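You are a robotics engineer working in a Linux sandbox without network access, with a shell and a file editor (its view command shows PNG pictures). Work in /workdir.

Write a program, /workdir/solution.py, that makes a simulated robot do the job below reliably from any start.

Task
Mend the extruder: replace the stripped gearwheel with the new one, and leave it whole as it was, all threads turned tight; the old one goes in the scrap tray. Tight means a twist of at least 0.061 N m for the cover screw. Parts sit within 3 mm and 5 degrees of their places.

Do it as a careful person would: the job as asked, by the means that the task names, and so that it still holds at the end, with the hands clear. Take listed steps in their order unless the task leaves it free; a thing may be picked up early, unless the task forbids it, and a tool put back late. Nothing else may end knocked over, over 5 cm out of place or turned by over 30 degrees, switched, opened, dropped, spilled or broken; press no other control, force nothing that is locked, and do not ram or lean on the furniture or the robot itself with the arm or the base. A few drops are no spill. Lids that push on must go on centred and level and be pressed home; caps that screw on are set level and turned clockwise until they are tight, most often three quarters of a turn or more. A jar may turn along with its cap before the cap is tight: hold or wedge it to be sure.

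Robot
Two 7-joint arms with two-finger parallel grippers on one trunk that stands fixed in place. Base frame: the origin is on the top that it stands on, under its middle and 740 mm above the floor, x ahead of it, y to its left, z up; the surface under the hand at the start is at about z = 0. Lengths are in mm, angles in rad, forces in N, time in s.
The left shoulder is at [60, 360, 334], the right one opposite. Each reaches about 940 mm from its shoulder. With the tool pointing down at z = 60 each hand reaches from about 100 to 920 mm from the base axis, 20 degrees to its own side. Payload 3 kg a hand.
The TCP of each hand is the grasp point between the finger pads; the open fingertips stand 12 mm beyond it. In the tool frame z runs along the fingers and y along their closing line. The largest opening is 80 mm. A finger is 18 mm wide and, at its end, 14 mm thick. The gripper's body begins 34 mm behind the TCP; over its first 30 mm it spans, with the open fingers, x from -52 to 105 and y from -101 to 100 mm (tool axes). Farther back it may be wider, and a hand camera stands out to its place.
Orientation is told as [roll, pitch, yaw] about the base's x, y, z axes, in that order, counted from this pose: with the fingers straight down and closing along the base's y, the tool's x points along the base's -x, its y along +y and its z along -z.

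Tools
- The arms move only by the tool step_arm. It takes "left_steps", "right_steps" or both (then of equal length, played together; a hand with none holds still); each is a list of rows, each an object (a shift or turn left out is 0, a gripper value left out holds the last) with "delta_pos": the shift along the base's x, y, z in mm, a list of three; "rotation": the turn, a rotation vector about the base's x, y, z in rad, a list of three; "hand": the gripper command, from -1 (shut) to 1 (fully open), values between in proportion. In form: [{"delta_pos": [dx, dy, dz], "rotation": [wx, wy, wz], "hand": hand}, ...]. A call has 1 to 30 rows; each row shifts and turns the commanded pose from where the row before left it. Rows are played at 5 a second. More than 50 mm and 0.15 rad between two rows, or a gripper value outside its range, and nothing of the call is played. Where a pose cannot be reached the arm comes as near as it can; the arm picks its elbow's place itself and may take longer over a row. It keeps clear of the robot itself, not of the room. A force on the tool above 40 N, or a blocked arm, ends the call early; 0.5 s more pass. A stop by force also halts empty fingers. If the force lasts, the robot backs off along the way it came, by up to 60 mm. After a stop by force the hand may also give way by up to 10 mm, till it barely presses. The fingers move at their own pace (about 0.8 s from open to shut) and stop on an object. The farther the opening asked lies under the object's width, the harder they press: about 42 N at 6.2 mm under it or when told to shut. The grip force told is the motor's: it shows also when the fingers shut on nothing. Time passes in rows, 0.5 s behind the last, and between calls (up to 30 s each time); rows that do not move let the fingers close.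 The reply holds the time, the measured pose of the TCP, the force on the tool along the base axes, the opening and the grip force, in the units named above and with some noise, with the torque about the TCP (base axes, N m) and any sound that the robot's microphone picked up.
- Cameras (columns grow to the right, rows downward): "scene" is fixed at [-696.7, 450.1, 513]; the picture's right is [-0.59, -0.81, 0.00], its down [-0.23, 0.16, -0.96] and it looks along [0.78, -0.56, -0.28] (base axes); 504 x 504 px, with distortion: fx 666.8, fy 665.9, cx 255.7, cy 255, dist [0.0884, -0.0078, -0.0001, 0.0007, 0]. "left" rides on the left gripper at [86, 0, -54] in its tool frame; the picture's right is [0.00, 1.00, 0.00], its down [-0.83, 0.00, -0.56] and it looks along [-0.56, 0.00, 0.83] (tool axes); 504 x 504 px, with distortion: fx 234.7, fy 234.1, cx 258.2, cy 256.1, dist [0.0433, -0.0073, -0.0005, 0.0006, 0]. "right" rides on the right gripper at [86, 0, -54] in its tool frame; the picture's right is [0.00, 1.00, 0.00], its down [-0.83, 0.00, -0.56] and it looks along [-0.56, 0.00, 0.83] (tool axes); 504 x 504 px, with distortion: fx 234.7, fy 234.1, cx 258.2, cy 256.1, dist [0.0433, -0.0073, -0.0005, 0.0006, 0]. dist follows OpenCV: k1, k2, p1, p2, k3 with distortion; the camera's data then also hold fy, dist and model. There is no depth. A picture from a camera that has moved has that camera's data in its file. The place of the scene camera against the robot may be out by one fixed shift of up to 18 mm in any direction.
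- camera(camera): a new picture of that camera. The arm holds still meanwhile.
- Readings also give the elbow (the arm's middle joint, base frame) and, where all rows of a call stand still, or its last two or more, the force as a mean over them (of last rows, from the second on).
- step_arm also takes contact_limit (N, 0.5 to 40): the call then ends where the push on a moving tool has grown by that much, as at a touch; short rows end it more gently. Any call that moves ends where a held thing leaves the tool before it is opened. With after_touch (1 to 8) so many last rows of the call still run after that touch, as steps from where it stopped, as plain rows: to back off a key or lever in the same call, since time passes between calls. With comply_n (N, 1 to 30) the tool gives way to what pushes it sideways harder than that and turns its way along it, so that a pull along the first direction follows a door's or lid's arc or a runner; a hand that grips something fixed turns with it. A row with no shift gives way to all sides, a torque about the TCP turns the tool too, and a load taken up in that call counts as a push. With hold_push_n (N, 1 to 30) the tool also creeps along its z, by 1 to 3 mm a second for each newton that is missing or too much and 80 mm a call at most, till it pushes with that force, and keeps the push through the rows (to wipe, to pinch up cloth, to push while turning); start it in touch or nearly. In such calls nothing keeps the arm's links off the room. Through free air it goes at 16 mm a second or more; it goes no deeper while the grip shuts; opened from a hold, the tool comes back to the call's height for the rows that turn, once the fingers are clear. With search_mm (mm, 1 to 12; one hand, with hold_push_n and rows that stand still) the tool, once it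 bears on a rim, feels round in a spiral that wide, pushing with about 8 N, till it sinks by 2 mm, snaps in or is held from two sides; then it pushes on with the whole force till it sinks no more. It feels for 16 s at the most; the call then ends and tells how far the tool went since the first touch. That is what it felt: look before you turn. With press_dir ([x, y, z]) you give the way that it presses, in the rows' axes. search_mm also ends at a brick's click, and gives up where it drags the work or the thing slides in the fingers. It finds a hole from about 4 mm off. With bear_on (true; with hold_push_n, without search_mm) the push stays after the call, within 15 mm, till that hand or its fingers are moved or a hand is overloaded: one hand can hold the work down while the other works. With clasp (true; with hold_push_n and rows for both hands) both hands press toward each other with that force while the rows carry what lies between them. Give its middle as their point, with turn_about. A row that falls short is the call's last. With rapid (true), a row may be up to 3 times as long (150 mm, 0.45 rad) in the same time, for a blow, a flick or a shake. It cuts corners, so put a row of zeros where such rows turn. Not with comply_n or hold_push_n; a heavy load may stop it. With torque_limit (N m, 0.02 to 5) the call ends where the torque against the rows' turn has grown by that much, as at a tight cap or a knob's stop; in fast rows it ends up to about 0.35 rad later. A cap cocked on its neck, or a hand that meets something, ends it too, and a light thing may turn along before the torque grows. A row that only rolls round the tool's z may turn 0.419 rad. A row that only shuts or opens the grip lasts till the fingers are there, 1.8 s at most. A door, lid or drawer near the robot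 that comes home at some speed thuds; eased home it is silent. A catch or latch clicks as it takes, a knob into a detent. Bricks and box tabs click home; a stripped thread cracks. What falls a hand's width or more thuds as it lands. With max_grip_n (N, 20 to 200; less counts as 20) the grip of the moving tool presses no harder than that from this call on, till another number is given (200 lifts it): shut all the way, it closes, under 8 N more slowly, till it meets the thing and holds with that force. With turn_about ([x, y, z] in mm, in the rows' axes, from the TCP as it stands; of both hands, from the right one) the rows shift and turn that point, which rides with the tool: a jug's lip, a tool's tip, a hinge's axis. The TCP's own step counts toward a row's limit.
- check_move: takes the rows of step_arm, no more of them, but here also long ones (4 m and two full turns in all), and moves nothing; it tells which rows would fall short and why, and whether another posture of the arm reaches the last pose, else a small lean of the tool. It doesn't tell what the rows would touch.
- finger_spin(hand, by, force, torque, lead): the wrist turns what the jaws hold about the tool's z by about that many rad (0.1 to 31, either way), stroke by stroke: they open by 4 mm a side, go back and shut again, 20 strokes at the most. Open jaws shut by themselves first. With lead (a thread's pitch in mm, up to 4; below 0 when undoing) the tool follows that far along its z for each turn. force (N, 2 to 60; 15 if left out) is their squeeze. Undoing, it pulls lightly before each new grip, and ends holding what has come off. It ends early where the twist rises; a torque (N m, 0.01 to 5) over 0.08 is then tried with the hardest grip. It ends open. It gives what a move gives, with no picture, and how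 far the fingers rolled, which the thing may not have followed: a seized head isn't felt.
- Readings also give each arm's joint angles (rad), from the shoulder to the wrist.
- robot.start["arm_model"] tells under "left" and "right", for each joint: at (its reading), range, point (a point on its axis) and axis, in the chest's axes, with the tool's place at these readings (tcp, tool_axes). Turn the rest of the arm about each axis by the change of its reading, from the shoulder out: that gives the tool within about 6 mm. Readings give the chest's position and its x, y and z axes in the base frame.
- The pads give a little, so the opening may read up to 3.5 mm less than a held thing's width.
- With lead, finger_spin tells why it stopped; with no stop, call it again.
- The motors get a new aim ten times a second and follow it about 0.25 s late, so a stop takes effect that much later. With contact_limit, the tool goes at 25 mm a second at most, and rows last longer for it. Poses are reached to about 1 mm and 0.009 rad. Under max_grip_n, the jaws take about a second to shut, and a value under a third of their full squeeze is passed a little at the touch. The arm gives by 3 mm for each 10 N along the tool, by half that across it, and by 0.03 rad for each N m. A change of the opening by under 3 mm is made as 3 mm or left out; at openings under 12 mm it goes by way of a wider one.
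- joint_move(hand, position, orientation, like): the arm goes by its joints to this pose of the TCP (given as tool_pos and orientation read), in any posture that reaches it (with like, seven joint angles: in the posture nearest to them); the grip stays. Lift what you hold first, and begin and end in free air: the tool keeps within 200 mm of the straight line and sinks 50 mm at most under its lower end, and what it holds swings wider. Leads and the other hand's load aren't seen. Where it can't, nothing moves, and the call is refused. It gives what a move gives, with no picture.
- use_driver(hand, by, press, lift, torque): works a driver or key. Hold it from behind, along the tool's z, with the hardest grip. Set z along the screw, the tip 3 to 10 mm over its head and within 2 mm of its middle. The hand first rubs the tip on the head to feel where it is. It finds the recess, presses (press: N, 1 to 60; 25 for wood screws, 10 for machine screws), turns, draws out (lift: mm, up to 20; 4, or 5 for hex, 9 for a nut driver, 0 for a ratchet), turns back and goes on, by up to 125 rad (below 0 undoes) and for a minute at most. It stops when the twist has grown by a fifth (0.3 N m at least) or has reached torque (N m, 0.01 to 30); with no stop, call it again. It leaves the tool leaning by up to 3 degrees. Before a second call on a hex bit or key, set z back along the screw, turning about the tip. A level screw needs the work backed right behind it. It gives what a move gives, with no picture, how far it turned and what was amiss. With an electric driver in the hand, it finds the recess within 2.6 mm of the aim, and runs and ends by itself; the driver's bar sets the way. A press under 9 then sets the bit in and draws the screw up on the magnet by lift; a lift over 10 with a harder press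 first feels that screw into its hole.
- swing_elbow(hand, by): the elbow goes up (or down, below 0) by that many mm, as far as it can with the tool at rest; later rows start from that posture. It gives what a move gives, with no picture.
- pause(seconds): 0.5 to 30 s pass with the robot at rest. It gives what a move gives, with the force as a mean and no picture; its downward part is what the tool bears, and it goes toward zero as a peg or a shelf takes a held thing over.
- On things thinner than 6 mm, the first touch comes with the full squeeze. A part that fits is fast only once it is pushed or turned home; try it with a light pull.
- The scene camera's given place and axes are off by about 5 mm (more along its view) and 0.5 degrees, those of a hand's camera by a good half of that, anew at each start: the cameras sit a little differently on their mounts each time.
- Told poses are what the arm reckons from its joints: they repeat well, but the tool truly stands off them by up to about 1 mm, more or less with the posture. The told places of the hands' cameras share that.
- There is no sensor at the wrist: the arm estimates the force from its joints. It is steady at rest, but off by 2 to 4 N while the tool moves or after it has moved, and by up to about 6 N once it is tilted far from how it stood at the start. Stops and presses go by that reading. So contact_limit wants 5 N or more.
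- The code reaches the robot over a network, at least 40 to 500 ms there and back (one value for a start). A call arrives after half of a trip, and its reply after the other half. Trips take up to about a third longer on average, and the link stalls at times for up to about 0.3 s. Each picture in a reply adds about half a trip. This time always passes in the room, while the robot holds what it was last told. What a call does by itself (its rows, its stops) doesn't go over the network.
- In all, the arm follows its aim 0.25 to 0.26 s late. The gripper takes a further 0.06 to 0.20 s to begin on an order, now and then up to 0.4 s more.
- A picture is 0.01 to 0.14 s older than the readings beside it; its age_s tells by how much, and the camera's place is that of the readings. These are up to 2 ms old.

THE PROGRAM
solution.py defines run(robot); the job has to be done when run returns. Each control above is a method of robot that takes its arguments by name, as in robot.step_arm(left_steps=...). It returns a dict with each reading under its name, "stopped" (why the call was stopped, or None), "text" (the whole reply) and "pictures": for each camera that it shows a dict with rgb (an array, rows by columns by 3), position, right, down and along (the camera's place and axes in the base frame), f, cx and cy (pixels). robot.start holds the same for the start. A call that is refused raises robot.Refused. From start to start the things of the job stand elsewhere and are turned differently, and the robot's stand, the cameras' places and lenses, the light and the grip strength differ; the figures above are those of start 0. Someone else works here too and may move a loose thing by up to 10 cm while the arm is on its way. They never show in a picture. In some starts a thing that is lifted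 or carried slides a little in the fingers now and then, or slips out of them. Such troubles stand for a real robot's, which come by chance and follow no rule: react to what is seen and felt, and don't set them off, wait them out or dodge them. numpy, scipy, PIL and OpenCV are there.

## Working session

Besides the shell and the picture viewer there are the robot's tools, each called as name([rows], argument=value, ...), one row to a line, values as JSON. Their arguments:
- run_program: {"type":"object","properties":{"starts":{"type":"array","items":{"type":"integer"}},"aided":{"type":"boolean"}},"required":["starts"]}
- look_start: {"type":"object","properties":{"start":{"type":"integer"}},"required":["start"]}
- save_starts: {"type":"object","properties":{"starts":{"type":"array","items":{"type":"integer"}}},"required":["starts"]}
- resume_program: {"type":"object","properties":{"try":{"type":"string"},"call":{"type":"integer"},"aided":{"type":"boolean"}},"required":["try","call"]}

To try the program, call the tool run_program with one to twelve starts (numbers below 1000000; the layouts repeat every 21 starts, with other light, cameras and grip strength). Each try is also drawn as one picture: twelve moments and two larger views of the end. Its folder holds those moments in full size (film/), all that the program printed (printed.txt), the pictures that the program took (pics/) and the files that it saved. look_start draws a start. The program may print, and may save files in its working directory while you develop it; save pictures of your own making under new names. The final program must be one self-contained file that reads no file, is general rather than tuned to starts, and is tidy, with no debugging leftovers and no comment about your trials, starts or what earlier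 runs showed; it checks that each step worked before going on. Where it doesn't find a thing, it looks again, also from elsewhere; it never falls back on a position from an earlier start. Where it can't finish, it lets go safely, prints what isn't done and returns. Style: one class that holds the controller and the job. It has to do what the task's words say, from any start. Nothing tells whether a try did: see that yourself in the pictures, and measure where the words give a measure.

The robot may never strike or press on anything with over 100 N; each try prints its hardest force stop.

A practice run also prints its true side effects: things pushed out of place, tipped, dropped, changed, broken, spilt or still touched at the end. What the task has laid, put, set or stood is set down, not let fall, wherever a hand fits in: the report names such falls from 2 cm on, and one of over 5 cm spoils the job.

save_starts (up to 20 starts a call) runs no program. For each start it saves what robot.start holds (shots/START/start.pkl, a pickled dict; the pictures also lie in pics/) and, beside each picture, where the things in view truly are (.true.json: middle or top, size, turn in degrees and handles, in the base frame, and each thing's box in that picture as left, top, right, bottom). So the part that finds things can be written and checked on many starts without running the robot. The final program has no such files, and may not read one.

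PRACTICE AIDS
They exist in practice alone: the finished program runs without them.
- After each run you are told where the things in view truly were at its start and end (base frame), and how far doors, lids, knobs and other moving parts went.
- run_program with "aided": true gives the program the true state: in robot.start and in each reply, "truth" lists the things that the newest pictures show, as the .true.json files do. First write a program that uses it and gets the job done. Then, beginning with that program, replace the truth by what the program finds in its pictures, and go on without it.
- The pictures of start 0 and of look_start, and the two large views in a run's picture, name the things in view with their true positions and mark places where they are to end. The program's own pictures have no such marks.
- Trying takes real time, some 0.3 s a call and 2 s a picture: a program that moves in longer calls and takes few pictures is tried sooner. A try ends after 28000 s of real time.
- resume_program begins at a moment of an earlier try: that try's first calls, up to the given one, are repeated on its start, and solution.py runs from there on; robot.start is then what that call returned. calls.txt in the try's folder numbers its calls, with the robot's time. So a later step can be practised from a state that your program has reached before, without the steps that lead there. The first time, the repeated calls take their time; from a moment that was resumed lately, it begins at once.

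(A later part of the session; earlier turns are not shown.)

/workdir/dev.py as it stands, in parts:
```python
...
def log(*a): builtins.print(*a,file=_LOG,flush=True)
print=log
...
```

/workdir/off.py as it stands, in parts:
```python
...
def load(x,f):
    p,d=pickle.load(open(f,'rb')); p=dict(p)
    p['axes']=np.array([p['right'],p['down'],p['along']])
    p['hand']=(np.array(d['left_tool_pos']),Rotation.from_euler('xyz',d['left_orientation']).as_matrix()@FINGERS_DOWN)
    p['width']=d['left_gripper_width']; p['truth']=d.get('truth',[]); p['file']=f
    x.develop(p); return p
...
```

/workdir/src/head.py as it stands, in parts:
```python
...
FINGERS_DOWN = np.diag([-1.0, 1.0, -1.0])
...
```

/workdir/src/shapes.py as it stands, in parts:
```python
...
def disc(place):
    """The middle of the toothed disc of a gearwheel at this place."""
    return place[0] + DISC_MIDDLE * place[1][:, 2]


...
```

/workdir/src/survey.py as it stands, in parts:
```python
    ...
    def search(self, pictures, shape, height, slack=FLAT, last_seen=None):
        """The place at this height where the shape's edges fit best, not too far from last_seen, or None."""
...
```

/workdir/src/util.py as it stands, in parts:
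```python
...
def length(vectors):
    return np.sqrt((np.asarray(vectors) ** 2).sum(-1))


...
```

```bash
cd /workdir; sed -n 485,515p src/job.py; cat src/survey.py; cat dev.py; cat ed.py; cat off.py; cat dg.py v.sh
```

```text
        if self.see_cover(self.cover):
            return
        for poses in (OVERVIEWS, OVERVIEWS + MORE_OVERVIEWS):
            self.survey(poses)
            for height in (COVER_LEGS + 2, COVER_TOP + 5, 35, 62):
                place = self.search(self.overviews, COVER, height, LOOSE, last_seen)
                if place is not None and self.see_cover(place):
                    return
        raise RuntimeError("the cover was not found with its top showing")

    def pick_up_cover(self, also_at=None):
        """Fetch the loose cover; where it sinks in the fingers, set it down and take it anew.

        Tells whether it lay level and is held deep, as it must be to be put on.
        """
        for _ in range(6):
            self.find_cover()
            if not self.grip_cover(also_at):
                continue
            pose, (origin, axes) = self.aim, self.cover
            self.move(raised(pose, 28), step=6)
            self.lifts = np.zeros(2)
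            if self.see_held_cover() < COVER_SLIDE and not self.lost_load():
                return axes[2, 2] > UPRIGHT and origin[2] - pose[2] + finger_depth(pose[4]) > COVER_GRIP - COVER_SLIDE
            if not self.lost_load():
                self.lower(pose)
            self.note_cover(self.cover)
            self.release()
        raise RuntimeError("the cover could not be picked up")

    def lay_cover_aside(self):

    # ------------------------------------------------------------------ finding things on the bench

    def search(self, pictures, shape, height, slack=FLAT, last_seen=None):
        """The place at this height where the shape's edges fit best, not too far from last_seen, or None."""
        maps, shown = self.bench_maps(pictures, lambda image: tint(image, shape.colour), height + shape.top)
        mask = ((maps > 0.2) | ~shown).all(0) & shown.any(0)
        best, best_seen = None, 0.5
        for contour in cv2.findContours(np.uint8(mask), cv2.RETR_EXTERNAL, cv2.CHAIN_APPROX_SIMPLE)[0]:
            corners = cv2.boxPoints(cv2.minAreaRect(BENCH[contour[:, 0, 1], contour[:, 0, 0]].astype(np.float32)))
            long, short = sorted(np.diff(corners[:3], axis=0), key=length, reverse=True)
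            if not (0.55 < length(long) / shape.size[0] < 1.7 and 0.25 < length(short) / shape.size[1] < 2):
                continue
            if last_seen is not None and length(corners.mean(0) - last_seen[:2]) > STRAY:
                continue
            guess = np.r_[corners.mean(0), height], turned(np.arctan2(long[1], long[0]))
            place, seen = self.fit_either_way(pictures, shape.edges, guess, slack)
            if np.sort(seen)[-2:].mean() > best_seen:
                best, best_seen = place, np.sort(seen)[-2:].mean()
        return best

    def find_driver(self, pictures, colour):
        """The x and y of an upright driver with a handle of this colour, or None."""
        layers = []
        for height in (90, 105, 120, 135):
            maps, shown = self.bench_maps(pictures, lambda image: np.float32(tint(image, colour) > 0.55), height)
            narrow = np.array([blurred(layer, 2.5) - 0.8 * blurred(layer, 10) for layer in maps])
            layers.append(np.where(shown, narrow, 1).min(0) * (shown.sum(0) > 1))
        edges = DRIVER.copy()
        edges[:, 6:9] = np.sign(edges[:, 6:7]) * colour
        for guess in peaks(np.min(layers, 0) + np.mean(layers, 0), 0.5, 4):
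            place, seen = self.fit(pictures, edges, (np.r_[guess, DRIVER_TOP], np.eye(3)), [6, 6, 2, 0, 0, 0], 6)
            if np.sort(seen)[-2:].mean() > 0.5:
                return place[0][:2]
        return None

    def find_leaflet(self, pictures):
        """The middle and the heading of the long, white edge on which the leaflet stands, or None."""
        maps, shown = self.bench_maps(pictures, lambda image: np.log(image.min(2) + 10), 2.0)
        smooth = np.array([cv2.blur(layer, (3, 3)) for layer in maps])
        steps = np.clip(np.roll(smooth, -2, 1) - np.roll(smooth, 2, 1), -0.3, 0.3)
        steps = np.float32(mean_where(steps, np.roll(shown, -4, 1) & np.roll(shown, 4, 1)))
        whiter = np.clip(np.roll(smooth, -4, 1) - np.roll(smooth, 9, 1), -0.3, 0.3)
        steps += mean_where(whiter, np.roll(shown, -6, 1) & np.roll(shown, 11, 1))
        best, best_score = None, 0.2
        for yaw in np.arange(-0.6, 0.6, 0.01):
            points = BENCH[200, 220] + (BENCH[120:280] - BENCH[200, 220]) @ turned(yaw)[:2, :2].T
            score = cv2.blur(on_map(steps, points), (210, 1), borderType=cv2.BORDER_CONSTANT)
            if score.max() > best_score:
                best, best_score = (points.reshape(-1, 2)[score.argmax()], yaw), score.max()
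        return best

    def roundness(self, pictures):
        """A map of how much each spot of the bench looks like the middle of a gearwheel."""
        score = np.zeros(BENCH.shape[:2])
        for height in (15.0, 23.0):
            maps, shown = self.bench_maps(pictures, log_shade, height)
            offsets = grid(np.arange(-9, 10), np.arange(-9, 10)).reshape(19, 19, 2)
            rim = np.exp(-0.5 * ((length(offsets) - 6.3) / 0.8) ** 2)
            twice = np.exp(2j * np.arctan2(offsets[..., 0], offsets[..., 1])) * rim / rim.sum()
            rounds = []
            for layer in maps:
                slope = cv2.Sobel(layer, -1, 1, 0) + 1j * cv2.Sobel(layer, -1, 0, 1)
                lines = slope ** 2 / (np.abs(slope) ** 2 + 0.3 ** 2)
                rounds.append(cv2.filter2D(lines.real, -1, twice.real) + cv2.filter2D(lines.imag, -1, twice.imag))
            inside = np.array([blurred(mask, 4) > 0.97 for mask in shown])
            score = np.maximum(score, (np.array(rounds) * inside).sum(0) / (inside.sum(0) + 0.5))
        return score

    def changes(self, before, after):
        """A map of how much each spot of the bench has changed between two sets of pictures from the same poses."""
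        def detail(image):
            return blurred(log_shade(image), 0.8) - blurred(log_shade(image), 6)

        old, shown = self.bench_maps(before, detail, DISC_MIDDLE)
        new, also_shown = self.bench_maps(after, detail, DISC_MIDDLE)
        differences = np.log([blurred(np.abs(a - b), 3) + 0.01 for a, b in zip(old, new)])
        shown = shown[:len(differences)] & also_shown[:len(differences)]
        return np.exp(mean_where(differences, shown)) * (shown.sum(0) > 1)

    def bare_bench(self, pictures):
        """A map of how far each spot is from the nearest edge or colour, in mm."""
        shades, shown = self.bench_maps(pictures, lambda image: np.log(blurred(image.mean(2), 1) + 15), 1.0)
        slopes = np.array([np.hypot(cv2.Sobel(layer, -1, 1, 0), cv2.Sobel(layer, -1, 0, 1)) for layer in shades])
        colours, _ = self.bench_maps(pictures, lambda image: colourfulness(image, 1), 1.0)
        bare = ((slopes < 0.2) & (colours < 0.25) & shown).sum(0) >= np.maximum(shown.sum(0) - 1, 2)
        return 2 * cv2.distanceTransform(np.uint8(cv2.medianBlur(np.uint8(bare), 3)), cv2.DIST_L2, 3)


import builtins, pickle, traceback, time, inspect
_LOG=open('log.txt','w')
np.set_printoptions(suppress=True,precision=2,linewidth=200)
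def log(*a): builtins.print(*a,file=_LOG,flush=True)
print=log
SHORT={'gearwheel':'new','extruder body':'body','extruder cover':'cov','cover screw':'scr','stripped gearwheel':'old','scrap tray':'tray','red hex driver':'drv'}
def fmt(v):
    if isinstance(v,tuple) and len(v)==2 and getattr(v[1],'shape',0)==(3,3):
        e=np.degrees(Rotation.from_matrix(v[1]).as_euler('xyz')); return f'<{np.round(v[0],1).tolist()} {np.round(e,1).tolist()}>'.replace(', ',',')
    if isinstance(v,(tuple,list)): return '('+' '.join(fmt(u) for u in v[:8])+')'
    if isinstance(v,dict): return f"pic{v.get('n','')}"
    if isinstance(v,np.ndarray): return str(np.round(v,2).tolist()).replace(', ',',') if v.size<13 else f'a{v.shape}'
    if isinstance(v,float): return f'{v:.2f}'
    return str(v)[:60]
class Spy:
    def __init__(s,robot): s._r=robot; s.start=robot.start; s.Refused=robot.Refused; s.n=0; s.truth=[]; s.t=0
    def __getattr__(s,name):
        def f(**k):
            s.n+=1
            rep=getattr(s._r,name)(**k)
            s.truth=rep.get('truth') or s.truth; s.t=rep.get('t',s.t)
            odd={a:b for a,b in rep.items() if b and not a.startswith(('left_','right_','chest','left joints','right joints')) and a not in('t','text','pictures','truth','arm_model','taken','stops so far') and not (name=='check_move' and 'short' not in a)}
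            odd={a:b for a,b in odd.items() if not a.startswith('stopped in')}
            if odd: log(f'    ! call {s.n} t={s.t} {name}',str(odd).replace('the force on the tool changed by as much as was asked','touch').replace("; the commanded pose now lies on the row's line, as far along as the tool got",'')[:200],*([rep['left_tool_pos'],rep['left_contact_force']] if 'left_tool_pos' in rep else []))
            if name=='joint_move': log(f'    joint_move t={s.t}',rep['right_joint angles'][:3])
            return rep
        return f
class Dev(ExtruderRepair):
    depth=0; pics=0; seen={}
    def picture(self):
        p=super().picture(); self.pics+=1; p['n']=self.pics
        tag=[f.function for f in inspect.stack()[1:9] if f.function not in('w','<listcomp>','look_at','picture','<genexpr>')][0]
        T=self.robot.truth; out=[]
        for t in T:
            if t['name'] in SHORT:
                k=SHORT[t['name']]; d=f"{[int(v) for v in t['centre']]}y{t['yaw']:.0f}t{t['tilt']}".replace(' ','')
                if k=="scr": k+=str(sum(u["name"]==t["name"] and (u["centre"][0]+2*u["centre"][1]<t["centre"][0]+2*t["centre"][1]) for u in T))
                if self.seen.get(k)!=d: out.append(k[:3]+d)
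                self.seen[k]=d
        log('  '*self.depth+f'pic{self.pics} call {self.robot.n} t={self.robot.t} {fmt(self.measured())} w={self.width}',*out)
        d={k:v for k,v in self.state.items() if k not in('pictures','text')}; d.update(truth=T,mount=self.mount,held=self.held,load=self.load,extruder=self.extruder,balance=self.balance,yaw=self.measured()[3])
        pickle.dump(({k:v for k,v in p.items() if k not in('image','clear','past load')},d),open(f'p{self.pics:03d}_{tag}.pkl','wb'))
        p['truth']=T
        return p
    def grip(self,opening):
        if opening and 4<self.width<10: _LOG.write(f"[{self.width} {self.state['left_torque'][2]}]")
        return super().grip(opening)
def trace(name,args=True,enter=False):
    f=getattr(Dev,name)
    def w(self,*a,**k):
        if enter: log('  '*self.depth+f'> {name} call {self.robot.n} t={self.robot.t}',fmt(a) if args and a else '')
        self.depth+=1; t0=time.process_time()
        try: r=f(self,*a,**k)
        finally: self.depth-=1
        dt=time.process_time()-t0
        if not enter or r is not None: log('  '*self.depth+name,fmt(a) if args and not enter else '','=',fmt(r),f'cpu {dt:.0f}' if dt>3 else '')
        return r
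    setattr(Dev,name,w)
for n in 'approach search fit hold gear_spots fit_gear brownness screw_lifts sight_held_gear'.split(): trace(n,False)
for n in 'lower see_held_cover'.split(): trace(n)
for n in 'find_cover pick_up_cover seat_cover see_cover withdraw find_extruder take_off_cover scrap_old_gear fit_new_gear put_on_cover tighten_screws turn_screw grip_cover lift_off_cover survey shift_extruder grip_gear insert_gear feel_home find_gear set_aside put_in_tray'.split():
    if hasattr(Dev,n): trace(n,n in('turn_screw','find_gear','shift_extruder'),True)
_ns=Dev.note_surroundings
def quiet(self):
    global log
    l=log; log=lambda *a:None
    try: _ns(self)
    finally: log=l
    log('  '*self.depth+'around',*[k[:3]+fmt(v[0][:2]) for k,v in self.obstacles.items() if k in('red driver','leaflet','tray')])
Dev.note_surroundings=quiet
def run(robot):
    x=Dev(Spy(robot))
    try: x.run()
    except Exception: log(traceback.format_exc())
    log('mount',x.mount*[1,1,1,57.3,57.3,57.3]); log('END',x.robot.n,x.robot.t)
import sys
def rep(f,a,b,n=1):
    p=f'src/{f}.py'; s=open(p).read()
    assert s.count(a)==n,(f,a[:60],s.count(a))
    open(p,'w').write(s.replace(a,b))
def method(f,name,new):
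    """replace a whole method"""
    import re
    p=f'src/{f}.py'; s=open(p).read()
    m=re.search(r'^    def '+name+r'\(.*?(?=^    def |^    @|^    # ---|\Z)',s,re.S|re.M); assert m,name
    tail='\n\n' if m.end()<len(s) else '\n'
    open(p,'w').write(s[:m.start()]+(new.strip('\n')+tail if new.strip() else '')+s[m.end():])
# offline harness: builds the class from src/ and loads saved pictures
import pickle,glob,time,os,sys
PARTS=[n for n in 'head util shapes init motion plan vision survey gear job tail'.split() if os.path.exists(f'src/{n}.py')]
exec(''.join(open(f'src/{n}.py').read() for n in PARTS))
np.set_printoptions(suppress=True,precision=2,linewidth=170)
class FakeRobot:
    def __init__(s,st): s.start=st
def new():
    st=pickle.load(open('shots/0/start.pkl','rb')); return ExtruderRepair(FakeRobot(st))
def load(x,f):
    p,d=pickle.load(open(f,'rb')); p=dict(p)
    p['axes']=np.array([p['right'],p['down'],p['along']])
    p['hand']=(np.array(d['left_tool_pos']),Rotation.from_euler('xyz',d['left_orientation']).as_matrix()@FINGERS_DOWN)
    p['width']=d['left_gripper_width']; p['truth']=d.get('truth',[]); p['file']=f
    x.develop(p); return p
def true(p,name):
    T=[t for t in p['truth'] if t['name']==name]; return T[0] if T else None
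def overlay(x,p,pts,s=3,half=90,gain=1.4,mask=True,centre=None):
    uv=x.project(p,pts); c=np.round(uv.mean(0) if centre is None else x.project(p,centre)).astype(int); o=np.clip(c-half,0,504-2*half)
    im=p['rgb'][o[1]:o[1]+2*half,o[0]:o[0]+2*half,::-1]
    im=cv2.convertScaleAbs(cv2.resize(im,None,fx=s,fy=s,interpolation=cv2.INTER_CUBIC),alpha=gain)
    if mask:
        m=cv2.resize(p['clear'][o[1]:o[1]+2*half,o[0]:o[0]+2*half],None,fx=s,fy=s)<0.5; im[m,0]=np.minimum(im[m,0].astype(int)+50,255)
    for u,v in (uv-o+0.5)*s-0.5: cv2.circle(im,(int(u*16),int(v*16)),10,(255,0,255),-1,cv2.LINE_AA,4)
    cv2.putText(im,p['file'][5:-4],(2,12),0,0.4,(0,255,255)); return im
def sheet(ims,cols,name='tmp/m.png'):
    ims=list(ims)
    while len(ims)%cols: ims.append(0*ims[0])
    cv2.imwrite(name,np.vstack([np.hstack(ims[i:i+cols]) for i in range(0,len(ims),cols)]))
def pts_of(edges,place): return edges[:,:3]@place[1].T+place[0]
def ld(f,x=None):
    x=x or new(); p,d=pickle.load(open(f,'rb')); x.mount=d['mount']; x.mount_slack=np.zeros(6); x.balance=d['balance']; x.load=d['load']
    return x,load(x,f),d
import json
def raw(x,run,n,width=80):
    j=json.load(open(f'runs/{run}/pics/{n:03d}_left.json')); p={k:(np.array(v) if isinstance(v,list) else v) for k,v in j.items()}
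    p['rgb']=cv2.imread(f'runs/{run}/pics/{n:03d}_left.png')[...,::-1].copy(); p['axes']=np.array([p['right'],p['down'],p['along']])
    C=np.array([[0,1,0],[-0.83,0,-0.5576],[-0.5576,0,0.83]]); F=p['axes'].T@C
    p['hand']=(p['position']-F@CAMERA_PLACE,F); p['width']=width; p['file']=f'runs/{run}/{n}....'; x.develop(p); return p
def mapimg(m,s=2,x0=0,x1=440,y0=-560,y1=160):
    i0,i1,j0,j1=(x0+80)//2,(x1+80)//2,(y0+720)//2,(y1+720)//2
    return cv2.resize(np.uint8(np.clip(m[i0:i1,j0:j1],0,255))[::-1,::-1],None,fx=s,fy=s,interpolation=cv2.INTER_NEAREST)
def mappt(p,s=2,x1=440,y1=160): return int((y1-p[1])/2*s),int((x1-p[0])/2*s)
import sys,re,glob
for f in sorted(glob.glob(f'runs/{sys.argv[1]}*/log.txt')):
    out=[]
    for l in open(f):
        l=re.sub(r'\[\d\.\d -?\d\.\d+\]','',l).strip()
        if m:=re.match(r'> (\w+) call \d+ t=(\d+)\S* ?(.*)',l):
            n=m[1]
            if n in('take_off_cover','scrap_old_gear','fit_new_gear','put_on_cover','tighten_screws','withdraw'): out.append(f'\n  {n}@{m[2]}')
            elif n=='turn_screw': out.append('ts'+m[3])
            elif n!='find_extruder': out.append(n.replace('_gear','').replace('_cover','C'))
        elif l.startswith('!'):
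            if 'touch' in l: out.append('t'+re.findall(r', ([-\d.]+)\] \[',l)[-1])
            elif 'torque grew' in l: out.append('TQ')
            elif 'check_move' in l: out.append('ref')
            else: out.append('{'+l[l.find('{')+1:][:90]+'}')
        elif m:=re.match(r'fit +=.*\[([\d.,]+)\]\) *(cpu.*)?$',l):
            v=[float(u) for u in m[1].split(',')]
            if len(v)==1 and v[0]<0.6: out.append(f'weak{v[0]}')
        elif m:=re.match(r'fit_gear +=.*> ([-\d.]+)\)',l):
            if float(m[1])<1.55: out.append('g'+m[1])
        elif m:=re.match(r'screw_lifts += (.*)',l): out.append(m[1].replace('-0.0','0'))
        elif m:=re.match(r'(\w+) += (False|None)',l):
            if m[1]!='turn_screw': out.append(m[1]+'='+m[2])
        elif re.match(r'DROP|Stopped|The ex|\w*Error|END',l): out.append(l[:160])
    print(f[5:-8],' '.join(out))
#!/bin/bash
# v.sh run from-pattern [to-pattern] : compact log view
sed -n "/$2/,${3:+/$3/}${3:-\$}p" runs/$1/log.txt 2>/dev/null | head -0
if [ -z "$3" ]; then sed -n "/$2/,\$p" runs/$1/log.txt; else sed -n "/$2/,/$3/p" runs/$1/log.txt; fi | grep -v -E "^ +File|\^\^|~~~|try: |^ *approach  = \[|around |raise Runtime|Traceback" | sed -e 's/\[0.0,0.0,\(-\?[0-9.]*\)\]/\1/g; s/^ *//; s/ call [0-9]*//; s/  */ /g; s/-0\.0\b/0/g; s/\b0\.0\b/0/g' | cut -c1-${W:-170}
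```

```bash
cd /workdir; python3 dg.py 041 | sed -E 's/ weak[0-9.]+//g; s/(ref )+/ref /g' | cut -c1-900
```

```text
041_start107 survey survey shift_extruder gripC approach=None survey 
  take_off_cover@115 ts(0 7.10) ref [4.2,-0.2] ts(1 7.10) [4.6,4.8] survey lift_offC gripC ref approach=None set_aside t12.7 
  scrap_old_gear@391 find grip put_in_tray ref t24.4 find 
  fit_new_gear@443 find grip insert feel_home t73.6 find 
  put_on_cover@508 pick_upC findC seeC gripC approach=None set_aside t14.5 
  fit_new_gear@547 survey find pick_upC findC seeC gripC approach=None set_aside t14.1 
  fit_new_gear@616 survey find pick_upC findC seeC gripC approach=None set_aside t14.7 
  fit_new_gear@689 survey find pick_upC findC seeC gripC approach=None set_aside t14.5 
  fit_new_gear@759 survey find pick_upC findC seeC gripC approach=None set_aside t14.4 
  fit_new_gear@833 survey find Stopped, as the cover did not go on. Not done: putting on the cover, tightening the screws, setting the extruder back in its place. 
  withdraw@863 END 547 868.4
041_start108 survey 
  take_off_cover@42 ts(0 7.10) [4.5,0.4] ts(1 6.60) [4.4,4.6] survey lift_offC gripC set_aside {'stopped': 'stopped in row 17 (left hand): the force on the tool passed its limit at 40 N } approach=None pick_upC findC seeC {'stopped': 'stopped in row 20 (left hand): the force on the tool passed its limit at 40 N } {'stopped': 'stopped in row 6 (left hand): the force on the tool passed its limit at 40 N (} {'stopped': 'stopped in row 8 (left hand): the force on the tool passed its limit at 50 N (} see_cover=False survey seeC gripC set_aside {'stopped': 'stopped in row 4 (left hand): the force on the tool passed its limit at 40 N (} {'stopped': 'stopped in row 7 (left hand): the force on the tool passed its limit at 48 N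 (} {'stopped': 'stopped in row 5 (left hand): the force on the tool passed its limit at 45 N (} {'stopped': 'stopped in row 5 (left hand): the force on the tool passed its 
  withdraw@391 END 225 397.0
041_start79 survey 
  take_off_cover@37 ts(0 7.10) [4.8,1.1] ts(1 5.73) ref [4.7,4.6] survey lift_offC gripC ref set_aside t15.0 
  scrap_old_gear@290 find g1.39 g1.04 g0.60 g0.99 g1.34 g0.97 g0.68 g0.98 grip g0.98 g1.05 g1.45 put_in_tray t26.7 find 
  fit_new_gear@372 find g1.54 grip insert feel_home t68.1 t68.1 find g1.38 g1.09 g0.98 g1.14 g1.23 g0.79 g0.56 g1.11 
  put_on_cover@445 pick_upC findC seeC gripC seatC feel_home t76.5 t76.5 
  tighten_screws@502 ts(0 -6.50) [0.6,4.6] ts(1 -6.50) ref [0.6,0.4] ts(1 -1.50) TQ ts(0 -1.75) TQ [0.4,0.8] shift_extruder gripC The extruder is mended. 
  withdraw@810 END 508 812.8
041_start80 survey 
  take_off_cover@38 ts(0 7.10) [4.2,0.2] ts(1 6.85) [4.0,4.6] survey lift_offC gripC set_aside t13.7 
  scrap_old_gear@262 find grip g1.54 put_in_tray t24.3 find 
  fit_new_gear@309 find g1.43 g1.13 g0.57 g0.67 g1.50 grip insert feel_home t74.8 t68.0 t68.0 find 
  put_on_cover@380 pick_upC findC seeC gripC seatC feel_home t77.9 t77.9 t75.8 t75.7 
  tighten_screws@427 ts(0 -6.50) [-0.1,4.6] ts(1 -6.50) [0.2,0.1] ts(1 -1.12) TQ ts(0 -1.25) TQ [0.1,0] shift_extruder gripC The extruder is mended. 
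  withdraw@685 END 406 688.0
041_start81 {'head pan, tilt': [-0.531, 1.154]} [524.7, -104.6, 360.0] [0.2, 1.0, -1.1]} {'head pan, tilt': [-0.531, 1.154]} [525.0, -104.3, 379.8] [0.2, 1.6, -1.6]} {'head pan, tilt': [-0.531, 1.154]} [525.1, -104.3, 379.9] [0.1, 1.7, -1.5]} survey {'head pan, tilt': [-0.531, 1.154]} [289.3, -60.2, 379.8] [0.9, 0.0, -0.6]} {'head pan, tilt': [-0.531, 1.154]} [299.8, -300.6, 345.0] [0.7, 1.2, -1.4]} {'head pan, tilt': [-0.531, 1.154]} [260.1, -179.7, 379.9] [1.9, 0.0, -2.0]} {'head pan, tilt': [-0.531, 1.154]} [251.5, -194.8, 136.1] [1.1, 0.8, 0.9]} {'head pan, tilt': [-0.531, 1.154]} [242.7, -206.9, 136.4] [1.0, 1.5, -2.8]} {'head pan, tilt': [-0.531, 1.154]} [252.9, -215.1, 136.4] [0.2, 1.3, -0.1]} {'head pan, tilt': [-0.531, 1.154]} [263.7, -205.2, 136.6] [1.4, 1.0, 1.6]} {'head pan, tilt': [-0.531, 1.154]} [282.3, -217.4, 128.2] [1.6, 3.0, 0.7]} 
  take_off_cover@38 ts(0 7.10) {'head pan, tilt': [-0.531, 1.154]} [282.4, -217.5, 128.1] [2.6, 2.6, -0.2]} {'head pan, tilt': [-0.531, 1.154]} [255.1, -180.8, 115.5] [1.5, 1.2, 0.0]} {'head pan, tilt': [-0.531, 1.154]} [253.2, -177.9, 114.1] [2.2, 0.9, 0.8]} {'head pan, tilt': [-0.531, 1.154]} [252.5, -177.8, 106.5] [1.1, 0.4, -0.3]} {'head pan, tilt': [-0.531, 1.154]} [252.5, -177.7, 93.0] [1.8, 1.2, -1.1]} {'head pan, tilt': [-0.531, 1.154]} [252.5, -177.6, 93.1] [1.8, 1.2, -1.0]} {'head pan, tilt': [-0.531, 1.154]} [252.8, -177.6, 93.1] [2.9, 1.7, -1.1]} {'head pan, tilt': [-0.531, 1.154]} [252.8, -177.7, 93.3] [0.3, 0.6, -0.5]} {'head pan, tilt': [-0.531, 1.154]} [252.8, -177.8, 93.3] [0.9, 0.8, -0.7]} {'head pan, tilt': [-0.531, 1.154]} [252.5, -177.3, 93.0] [1.7, 0.5, -0.7]} {'head pan, tilt': [-0.531, 1.154]} [252.6, -177.8, 93.3] [2.5, -0.3, 0.5]} {'head pan, tilt': [-0.531, 1.1
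  scrap_old_gear@261 {'head pan, tilt': [-0.531, 1.154]} [278.3, -221.6, 100.6] [-0.5, 1.8, 0.0]} find {'head pan, tilt': [-0.531, 1.154]} [286.3, -232.7, 99.5] [1.6, 0.5, 1.3]} {'head pan, tilt': [-0.531, 1.154]} [250.4, -208.2, 116.4] [0.7, 1.4, -0.8]} g1.48 grip {'head pan, tilt': [-0.531, 1.154]} [250.5, -208.2, 116.2] [0.7, 1.4, -0.7]} {'head pan, tilt': [-0.531, 1.154]} [252.2, -209.3, 94.1] [-0.4, 1.5, 0.7]} g1.42 {'head pan, tilt': [-0.531, 1.154]} [252.2, -209.6, 66.4] [-0.2, -0.4, -0.3]} {'head pan, tilt': [-0.531, 1.154]} [252.0, -209.6, 66.5] [-0.7, -0.7, -0.2]} g0.92 {'head pan, tilt': [-0.531, 1.154]} [253.0, -208.9, 76.4] [1.2, 0.3, -1.6]} {'head pan, tilt': [-0.531, 1.154]} [252.6, -209.3, 104.3] [0.7, 1.6, -2.0]} put_in_tray {'head pan, tilt': [-0.531, 1.154]} [247.8, -54.4, 75.0] [1.0, 1.5, -1.4]} {'head pan, tilt': [-0.531, 1.154]} [248.4, -54.4, 34.7] [3.6, 1.4, 1.6]}
  fit_new_gear@309 {'head pan, tilt': [-0.531, 1.154]} [246.7, -194.9, 109.9] [1.6, 1.3, 0.2]} find {'head pan, tilt': [-0.531, 1.154]} [290.1, -321.6, 60.1] [1.1, -0.7, -1.5]} {'head pan, tilt': [-0.531, 1.154]} [305.2, -339.9, 68.8] [0.7, 1.7, -1.5]} grip {'head pan, tilt': [-0.531, 1.154]} [305.2, -339.9, 68.8] [0.7, 1.7, -1.6]} {'head pan, tilt': [-0.531, 1.154]} [305.6, -348.3, 151.7] [0.7, 1.0, -0.8]} {'head pan, tilt': [-0.531, 1.154]} [306.3, -350.3, 48.9] [0.3, 0.6, 1.4]} {'head pan, tilt': [-0.531, 1.154]} [305.3, -350.2, 21.0] [2.4, 2.2, -0.6]} {'head pan, tilt': [-0.531, 1.154]} [306.4, -350.5, 20.9] [1.9, 2.1, -0.8]} {'head pan, tilt': [-0.531, 1.154]} [306.3, -350.5, 30.4] [1.9, 2.3, -1.3]} {'head pan, tilt': [-0.531, 1.154]} [305.7, -349.9, 44.9] [1.5, 0.3, -1.3]} insert {'head pan, tilt': [-0.531, 1.154]} [251.7, -208.5, 104.8] [-1.2, 2.0, -0.2]} {'head pan, tilt': [-0.53
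  put_on_cover@369 {'head pan, tilt': [-0.531, 1.154]} [251.1, -236.3, 101.7] [2.4, 1.7, 1.0]} pick_upC findC seeC {'head pan, tilt': [-0.531, 1.154]} [251.1, -236.3, 101.7] [2.4, 1.6, 1.1]} {'head pan, tilt': [-0.531, 1.154]} [141.6, -183.7, 70.2] [3.2, 2.4, -0.4]} {'head pan, tilt': [-0.531, 1.154]} [130.9, -161.5, 73.8] [1.8, 1.8, 1.6]} gripC {'head pan, tilt': [-0.531, 1.154]} [131.1, -161.4, 73.8] [1.7, 1.7, 1.5]} {'head pan, tilt': [-0.531, 1.154]} [141.9, -162.3, 41.2] [1.5, -0.7, 1.1]} {'head pan, tilt': [-0.531, 1.154]} [142.1, -162.6, 37.7] [1.1, -1.8, 0.7]} {'head pan, tilt': [-0.531, 1.154]} [141.7, -162.4, 12.9] [1.6, 2.7, -0.7]} {'head pan, tilt': [-0.531, 1.154]} [141.6, -162.3, 12.8] [1.4, 2.7, -0.5]} {'head pan, tilt': [-0.531, 1.154]} [142.0, -162.3, 41.2] [1.1, 2.2, -2.3]} {'head pan, tilt': [-0.531, 1.154]} [251.4, -204.4, 103.0] [1.3, 1.2, 1.2]} seatC {'head pan, til
  tighten_screws@410 ts(0 -6.50) {'head pan, tilt': [-0.531, 1.154]} [251.6, -204.2, 106.8] [1.3, 1.1, -0.9]} {'head pan, tilt': [-0.531, 1.154]} [251.1, -177.6, 114.3] [1.1, 0.6, 0.1]} {'head pan, tilt': [-0.531, 1.154]} [250.1, -177.1, 106.2] [2.8, 2.6, 1.1]} {'head pan, tilt': [-0.531, 1.154]} [249.7, -176.9, 96.9] [2.0, 2.2, -1.1]} {'head pan, tilt': [-0.531, 1.154]} [249.7, -176.8, 97.0] [1.8, 2.3, -1.0]} {'head pan, tilt': [-0.531, 1.154]} [249.9, -176.9, 97.1] [2.8, 1.2, -1.1]} {'head pan, tilt': [-0.531, 1.154]} [249.8, -176.5, 96.6] [2.4, 1.3, 0.9]} {'head pan, tilt': [-0.531, 1.154]} [250.7, -177.0, 96.4] [1.9, 1.1, 0.7]} {'head pan, tilt': [-0.531, 1.154]} [250.0, -177.5, 96.6] [1.8, 2.0, -2.0]} {'head pan, tilt': [-0.531, 1.154]} [250.2, -176.1, 96.5] [1.6, 4.7, -0.1]} {'head pan, tilt': [-0.531, 1.154]} [250.0, -176.1, 96.0] [1.8, 6.0, 0.2]} {'head pan, tilt': [-0.531, 1.154
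  withdraw@656 {'head pan, tilt': [-0.531, 1.154]} [269.8, -59.7, 260.1] [3.3, 0.9, -1.5]} END 392 658.8
041_start82 survey 
  take_off_cover@43 ts(0 7.10) [5.0,0.5] ts(1 6.48) ref [4.5,4.4] survey lift_offC gripC set_aside t15.2 
  scrap_old_gear@347 find g1.27 g0.95 g0.79 g1.16 g1.16 g0.79 g0.61 g0.96 grip g1.50 g1.10 g1.09 put_in_tray t24.4 find 
  fit_new_gear@448 find grip insert ref feel_home t75.5 t74.6 t75.5 t68.6 t68.6 find g1.36 g0.89 g0.64 g1.05 g1.34 g0.94 g0.64 g0.96 
  put_on_cover@544 ref pick_upC findC seeC gripC t15.0 seatC feel_home t84.1 t84.4 t84.2 t84.4 t84.3 t84.2 t77.3 
  tighten_screws@637 ts(0 -6.50) [0,4.4] ts(1 -6.50) [0,0.1] ts(1 -1.12) ref TQ ts(0 -1.00) TQ [0.3,0.6] shift_extruder gripC The extruder is mended. 
  withdraw@969 END 549 973.0
041_start84 survey 
  take_off_cover@39 ts(0 7.10) [5.1,0.8] ts(1 6.10) ref [4.4,4.4] survey lift_offC gripC set_aside {'stopped': "stopped in row 18 (left hand): the arm was blocked (arm near the robot's body)} {'stopped': "stopped in row 5 (left hand): the arm was blocked (arm near the robot's body);} {'stopped': "stopped in row 11 (left hand): the arm was blocked (arm near the robot's body)} {'stopped': "stopped in row 14 (left hand): the arm was blocked (arm near the robot's body)} t14.7 
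  scrap_old_gear@322 find g1.19 g0.91 g0.65 g0.52 g1.39 g0.82 g0.52 g1.04 grip g1.39 g1.43 put_in_tray t24.4 find 
  fit_new_gear@417 find grip insert ref feel_home find 
  put_on_cover@477 pick_upC findC seeC gripC seatC feel_home t77.3 
  tighten_screws@518 ts(0 -6.50) [0,4.1] ts(1 -6.50) [0.2,0.1] ts(1 -1.12) ref TQ ts(0 -1.25) TQ [0.3,0.7] shift_extruder gripC The extruder is mended. 
  withdraw@821 END 512 824.5
041_start85 survey 
  take_off_cover@39 ts(0 7.10) [4.4,0.6] ts(1 6.35) [4.2,4.7] survey lift_offC gripC set_aside t13.8 
  scrap_old_gear@255 find g1.46 grip g1.48 g1.37 g1.38 put_in_tray g1.47 t25.1 find g1.48 
  fit_new_gear@298 find g1.36 g0.89 g0.64 g0.55 g1.49 grip g1.51 insert feel_home t73.9 t74.8 t74.2 t75.1 t73.7 t74.8 t75.0 t74.1 t74.1 t75.1 feel_home=False insert_gear=False set_aside t21.3 find g0.11 g0.19 g0.21 g0.16 survey g1.54 g0.13 g0.32 g0.29 g0.39 g0.62 g0.52 g0.50 g0.61 g0.31 g0.42 g0.38 g0.58 g0.30 g0.65 g0.68 g0.72 g0.23 g0.30 g0.26 g0.27 g0.75 g0.79 g0.76 g0.81 g0.77 g0.74 g0.73 g0.82 g0.42 g0.66 g0.66 g0.78 g0.51 g0.83 g0.43 g0.61 survey g1.41 g1.01 g0.74 g0.79 g1.47 ref approach=None g1.04 g0.88 g0.75 g0.81 ref approach=None ref approach=None g1.03 g0.94 g0.73 g0.82 ref approach=None ref approach=None g0.00 g0.00 g0.00 g0.00 ref approach=None ref approach=None g0.00 g0.00 g0.00 g0.00 g0.24 g0.48 g0.55 g0.71 g0.66 g0.92 g0.82 g0.97 g0.61 g0.89 g0.82 g0.59 g0.46 g0.62 g0.87 g0.78 g0.38 g0.47 g0.39 g0.59 g0.28 g0.68 g0.66 g0.68 survey g1.37 g1.01 g0.79 g0.83 g1.31 g0.96 g0.5
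  withdraw@2133 END 778 2152.5
041_start88 survey 
  take_off_cover@38 ts(0 7.10) [4.2,0.1] ts(1 6.98) [4.1,4.3] survey lift_offC gripC set_aside t13.1 
  scrap_old_gear@262 find grip g1.20 put_in_tray t24.5 find 
  fit_new_gear@309 find grip insert feel_home t66.1 t66.1 find 
  put_on_cover@358 pick_upC findC seeC gripC seatC feel_home t76.0 t76.0 
  tighten_screws@398 ts(0 -6.50) [0,4.4] ts(1 -6.50) [0,-0.1] ts(1 -1.00) TQ ts(0 -1.00) TQ [0,0.1] shift_extruder The extruder is mended. 
  withdraw@617 END 379 619.2
041_start89 survey 
  take_off_cover@37 ts(0 7.10) [4.7,0.5] ts(1 6.48) [4.5,5.1] survey lift_offC gripC set_aside t12.9 
  scrap_old_gear@252 find g1.50 grip g0.97 g1.38 g1.34 put_in_tray t26.0 find 
  fit_new_gear@301 find grip g1.52 g1.53 insert feel_home t67.8 t67.8 find 
  put_on_cover@359 pick_upC findC seeC gripC seatC feel_home t79.7 t77.6 t75.3 
  tighten_screws@398 ts(0 -6.50) [0.3,4.4] ts(1 -6.50) [0.5,0.2] ts(1 -1.25) TQ ts(0 -1.62) TQ [0.4,0.5] shift_extruder gripC The extruder is mended. 
  withdraw@645 END 393 647.4
041_start90 survey 
  take_off_cover@43 ts(0 7.10) [4.5,0.4] ts(1 6.60) [4.2,4.7] survey lift_offC gripC set_aside t13.5 
  scrap_old_gear@282 find g1.37 g1.00 g0.71 g1.21 g1.36 g0.84 g0.64 g1.13 grip g1.40 g1.39 put_in_tray t24.9 find 
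  fit_new_gear@376 find grip insert feel_home t66.9 t66.9 find g1.45 
  put_on_cover@439 pick_upC findC seeC gripC seatC feel_home t76.2 t76.2 
  tighten_screws@484 ts(0 -6.50) [0.3,4.3] ts(1 -6.50) [0.5,0.1] ts(1 -1.12) TQ ts(0 -1.62) TQ [0.1,0.5] shift_extruder The extruder is mended. 
  withdraw@737 END 381 740.0
041_start91 survey 
  take_off_cover@43 ts(0 7.10) [4.5,0.2] ts(1 6.85) [4.4,4.2] survey lift_offC gripC set_aside t13.7 
  scrap_old_gear@290 find grip g1.46 put_in_tray t24.5 find 
  fit_new_gear@347 find grip ref insert feel_home t75.3 t75.2 t74.7 t75.2 t75.2 t74.5 t75.3 t75.3 t68.2 t68.2 find 
  put_on_cover@443 pick_upC findC seeC gripC seatC feel_home t76.1 t76.0 
  tighten_screws@487 ts(0 -6.50) [0,4.4] ts(1 -6.50) [0,-0.1] ts(1 -1.00) TQ ts(0 -1.00) TQ [0.2,0.1] shift_extruder The extruder is mended. 
  withdraw@757 END 410 759.8
```

```bash
cd /workdir; sed -i "s/'taken','stops so far')/'taken','stops so far','head pan, tilt')/" dev.py; cat t14.py; W=220 ./v.sh 041_start85 '> grip_gear call 1[89]' 'set_aside =' | head -5; grep -n "sight_held" -B2 runs/041_start85/log.txt | cut -c1-200 | head -40
```

```text
exec(open('off.py').read())
for f in sorted(glob.glob('runs/03[6-9]*/*lift_off_cover.pkl')+glob.glob('runs/04*/*lift_off_cover.pkl')):
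    x,p,d=ld(f); o,a=d['extruder']
    n=int(f.split('/')[-1][1:4]); d0=pickle.load(open(glob.glob(os.path.dirname(f)+f'/p{n-2:03d}*')[0],'rb'))[1]
    pl,seen=x.fit([x.past_load(p)],OPEN_EXTRUDER.edges,(o,a),[3,3,0,0,0,0.03],9)
    b=true(p,'extruder body')
    print(f[5:-24],'yaw %.1f'%d['yaw'],'F',d0['left_contact_force'][2],d['left_contact_force'][2],'T',np.round(np.array(d['left_torque'])-d0['left_torque'],2),'shift %.1f seen %.2f'%(length(pl[0]-o),seen[0]),b and b['tilt'])
> grip_gear t=328.7 
pic34 t=343.7 [336.7,-280.4,48.3,-0.3,0] w=36.7
fit_gear = (<[336.9,-281.5,0.4] 0> 1.85) 
fit_gear = (<[336.5,-281.1,0.5] 0> 1.51) 
lower ([336.45,-281.15,20.96,-0.3,0]) = 0.34 
101-      pic24 call 162 t=277.8 [253.1,-158.7,67.0,-1.59,0.0] w=23.6
102-      fit_gear  = (<[253.1,-159.4,46.0] [-0.0,0.0,88.6]> 1.38) 
103:    sight_held_gear  = [-0.75,10.0,-0.0,1.38] 
--
109-      pic26 call 168 t=284.3 [248.2,-3.6,74.6,-1.57,0.0] w=23.6
110-      fit_gear  = (<[248.3,-3.8,53.5] [0.0,1.0,-103.6]> 1.47) 
111:    sight_held_gear  = [-0.42,10.14,0.01,1.47] 
--
147-      pic35 call 201 t=350.2 [336.8,-281.0,21.0,-0.3,0.0] w=23.6 new[337,-281,16]y-37t0
148-      fit_gear  = (<[335.3,-280.6,-0.6] [-0.0,6.8,-17.0]> 2.03) 
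149:    sight_held_gear  = [0.21,10.68,0.12,2.03] 
--
155-      pic37 call 207 t=357.9 [252.9,-159.3,104.6,-1.57,0.0] w=23.6
156-      fit_gear  = (<[252.7,-162.5,82.7] [0.0,1.4,85.2]> 1.76) 
157:    sight_held_gear  = [-2.96,10.93,-0.03,1.76] 
--
183-      pic38 call 242 t=407.1 [156.6,-72.7,44.4,-0.78,0.14] w=24.0 new[156,-73,39]y-66t10
184-      fit_gear  = (<[155.6,-71.4,23.7] [0.0,7.9,-45.5]> 1.76) 
185:    sight_held_gear  = [-1.26,9.71,-0.01,1.76] 
```

```bash
cd /workdir; python3 - <<'E'
import pickle,glob
f=sorted(glob.glob('runs/041_start85/p*sight_held*.pkl'))
print(f)
p,d=pickle.load(open(f[0],'rb'))
print([t for t in d['truth'] if 'gear' in t['name']])
E
ls -d runs/0[23]* runs/04* | wc -l; du -sh runs; df -h . | tail -1
```

```text
['runs/041_start85/p024_sight_held_gear.pkl', 'runs/041_start85/p026_sight_held_gear.pkl', 'runs/041_start85/p035_sight_held_gear.pkl', 'runs/041_start85/p037_sight_held_gear.pkl', 'runs/041_start85/p038_sight_held_gear.pkl']
[{'name': 'gearwheel', 'centre': [337.0, -282.0, 16.0], 'size': [26.0, 26.0, 31.0], 'yaw': -37.0, 'tilt': 0, 'foot_top_z': [0.0, 31.0]}, {'name': 'stripped gearwheel', 'centre': [253.0, -159.0, 62.0], 'size': [26.0, 26.0, 31.0], 'yaw': -90.0, 'tilt': 0, 'foot_top_z': [46.0, 77.0]}]
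93
4.6G	runs
/dev/vda        252G  6.1G   76G   8% /
```

```bash
cd /workdir; cat > t15.py <<'E'
exec(open('off.py').read())
import re
rows=[]
for run in sorted(glob.glob('runs/0[234]*_start*')):
    if not os.path.exists(run+'/log.txt'): continue
    L=open(run+'/log.txt').read().split('\n'); n=None; last_hold=False
    for i,l in enumerate(L):
        if m:=re.search(r'pic(\d+) call',l): n=int(m[1])
        if re.search(r'hold +=',l): last_hold=True
        if m:=re.search(r'sight_held_gear += \[(.*)\]',l):
            s=np.array([float(v) for v in m[1].split(',')])
            if len(s)!=4: continue
            f=glob.glob(f'{run}/p{n:03d}_*')
            if not f: continue
            p,d=pickle.load(open(f[0],'rb'))
            F=Rotation.from_euler('xyz',d['left_orientation']).as_matrix()@FINGERS_DOWN; tcp=np.array(d['left_tool_pos'])
            T=[t for t in d['truth'] if 'gearwheel' in t['name']]
            t=min(T,key=lambda t:length(np.array(t['centre'])-tcp)) if T else None
            tc=(np.array(t['centre'])-tcp)@F if t else np.zeros(3)
            if last_hold:
                h=d['held']; mid=disc(h); ax=h[1][:,2]; nom=np.array([mid[0],mid[2],np.arctan2(-ax[0],-ax[2])]); first=s; tc0=tc; last_hold=False; continue
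            df=s[:3]-first[:3]; da=s[:3]-nom
            if t and t['name']=='gearwheel' or 1:
                rows.append((run[5:],n,t['name'][:3] if t else '-',df,da,first[3],s[3],tc-tc0,t and t['tilt'],d['left_orientation'][1]))
print(len(rows))
pickle.dump(rows,open('tmp/rows.pkl','wb'))
for r in rows:
    df,da=r[3],r[4]
    flag=abs(0.57*df[0]+0.82*df[1])>=0.9 or abs(df[2])>=0.07
    if flag and min(r[5],r[6])>1.05: print(r[0],r[1],r[2],'diff',df,'abs',da,r[5],r[6],'true d',r[7].round(1),'tilt',r[8],'hand %.0f'%np.degrees(r[9]))
A=np.array([[0.57*r[3][0]+0.82*r[3][1],r[3][2],0.57*r[4][0]+0.82*r[4][1],r[4][2],r[3][0],r[4][0]] for r in rows if r[2]=='gea' and length(r[7])<2.2 and min(r[5],r[6])>1.05])
print(len(A),'mean',A.mean(0).round(3),'sd',A.std(0).round(3))
E
python3 t15.py
```

```text
78
033_start52 50 gea diff [ 3.74 -1.23  0.19] abs [-0.73  0.56  0.22] 1.23 1.61 true d [-0.6 -0.6 -0.9] tilt 29 hand 13
033_start52 56 gea diff [-2.97  6.65 -0.1 ] abs [-1.76  5.76 -0.05] 2.14 1.95 true d [-2.2  0.2  6.1] tilt 2 hand 41
036_start60 27 str diff [-5.23  2.24  0.06] abs [-3.    1.36  0.03] 1.09 1.75 true d [-0.2  0.3  0.2] tilt 0 hand 0
037_start51 38 gea diff [-1.85  0.34  0.09] abs [-2.26  0.11  0.15] 1.18 1.45 true d [-0.2 -0.3 -0.1] tilt 32 hand -24
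038_start63 28 str diff [-1.83  2.91  0.24] abs [-3.55  1.92  0.03] 1.23 1.66 true d [0.6 0.2 0.2] tilt 1 hand 1
041_start85 37 gea diff [-3.17  0.25 -0.15] abs [-3.25  1.39 -0.03] 2.03 1.76 true d [-0.5  0.1  0.6] tilt 0 hand 0
041_start85 38 gea diff [-1.47 -0.97 -0.13] abs [-1.55  0.17 -0.01] 2.03 1.76 true d [-0.4 -0.7  0.4] tilt 10 hand 8
38 mean [-0.1   0.01 -0.41 -0.   -0.41 -1.63] sd [0.5  0.05 0.41 0.05 1.16 0.84]
```

```bash
cd /workdir; python3 t14.py | cut -c1-150
```

```text
038_start44 yaw -3.1 F 1.1 -2.1 T [-0.04 -0.01 -0.06] shift 0.3 seen 0.48 0
038_start58 yaw -1.6 F 1.4 -2.2 T [ 0.02  0.   -0.33] shift 1.2 seen 0.57 0
038_start63 yaw -1.6 F -0.3 -1.5 T [ 0.32  0.   -0.08] shift 0.8 seen 0.66 0
038_start73 yaw -1.6 F 0.6 -0.7 T [-0.26 -0.06 -0.21] shift 1.0 seen 0.79 0
039_start64 yaw -1.5 F -0.6 -1.3 T [0.14 0.17 0.08] shift 0.9 seen 0.74 0
039_start65 yaw -3.1 F -1.0 -1.0 T [ 0.02  0.28 -0.07] shift 0.4 seen 0.43 0
039_start67 yaw -1.6 F -1.1 -2.2 T [ 0.19  0.15 -0.03] shift 1.4 seen 0.76 0
039_start70 yaw -1.6 F 0.4 -1.0 T [-0.01  0.03 -0.12] shift 0.9 seen 0.80 0
040_start71 yaw -1.6 F 0.0 -1.7 T [ 0.31  0.08 -0.16] shift 1.1 seen 0.73 0
040_start72 yaw -1.6 F 2.1 0.1 T [-0.16  0.16 -0.29] shift 1.1 seen 0.72 0
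040_start74 yaw -1.6 F -0.5 -0.6 T [ 0.07  0.56 -0.08] shift 0.7 seen 0.83 0
040_start75 yaw -1.6 F -0.3 -1.7 T [ 0.19  0.09 -0.32] shift 1.1 seen 0.66 0
040_start76 yaw -1.6 F 1.0 -1.5 T [-0.06  0.01 -0.03] shift 1.2 seen 0.77 0
040_start77 yaw -1.6 F 0.9 -0.5 T [-0.11 -0.02  0.  ] shift 1.0 seen 0.77 0
040_start78 yaw -1.6 F 0.1 -1.1 T [ 0.17 -0.02  0.08] shift 1.0 seen 0.73 0
040_start86 yaw -3.1 F -0.8 -1.0 T [ 0.2   0.05 -0.17] shift 0.3 seen 0.41 0
041_start107 yaw -3.1 F -1.0 -1.0 T [0.02 0.07 0.02] shift 0.9 seen 0.28 0
041_start108 yaw -1.6 F 0.5 -11.2 T [-0.02  0.16 -0.13] shift 8.6 seen 0.21 13
041_start79 yaw -1.6 F 0.9 -1.5 T [-0.17 -0.15  0.16] shift 0.9 seen 0.53 0
041_start80 yaw -1.6 F 0.7 -2.1 T [-0.01  0.08  0.  ] shift 0.9 seen 0.66 0
041_start81 yaw -1.5 F 0.4 -1.0 T [ 0.2  -0.14  0.05] shift 0.6 seen 0.78 0
041_start82 yaw -1.6 F -1.1 -1.1 T [ 0.26 -0.18 -0.04] shift 1.4 seen 0.75 0
041_start84 yaw -1.6 F 0.1 -1.0 T [ 0.02  0.01 -0.14] shift 1.2 seen 0.66 0
041_start85 yaw -1.6 F -0.1 -1.0 T [-0.25  0.14  0.08] shift 0.9 seen 0.67 0
041_start88 yaw -1.6 F 0.4 -1.4 T [-0.02  0.02 -0.04] shift 0.9 seen 0.75 0
041_start89 yaw -1.6 F 0.2 -2.2 T [ 0.14  0.03 -0.04] shift 0.6 seen 0.74 0
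041_start90 yaw -1.6 F -0.5 -2.1 T [ 0.05 -0.13 -0.46] shift 0.7 seen 0.73 0
041_start91 yaw -1.6 F -0.2 -0.8 T [-0.08 -0.05 -0.17] shift 1.1 seen 0.70 0
```

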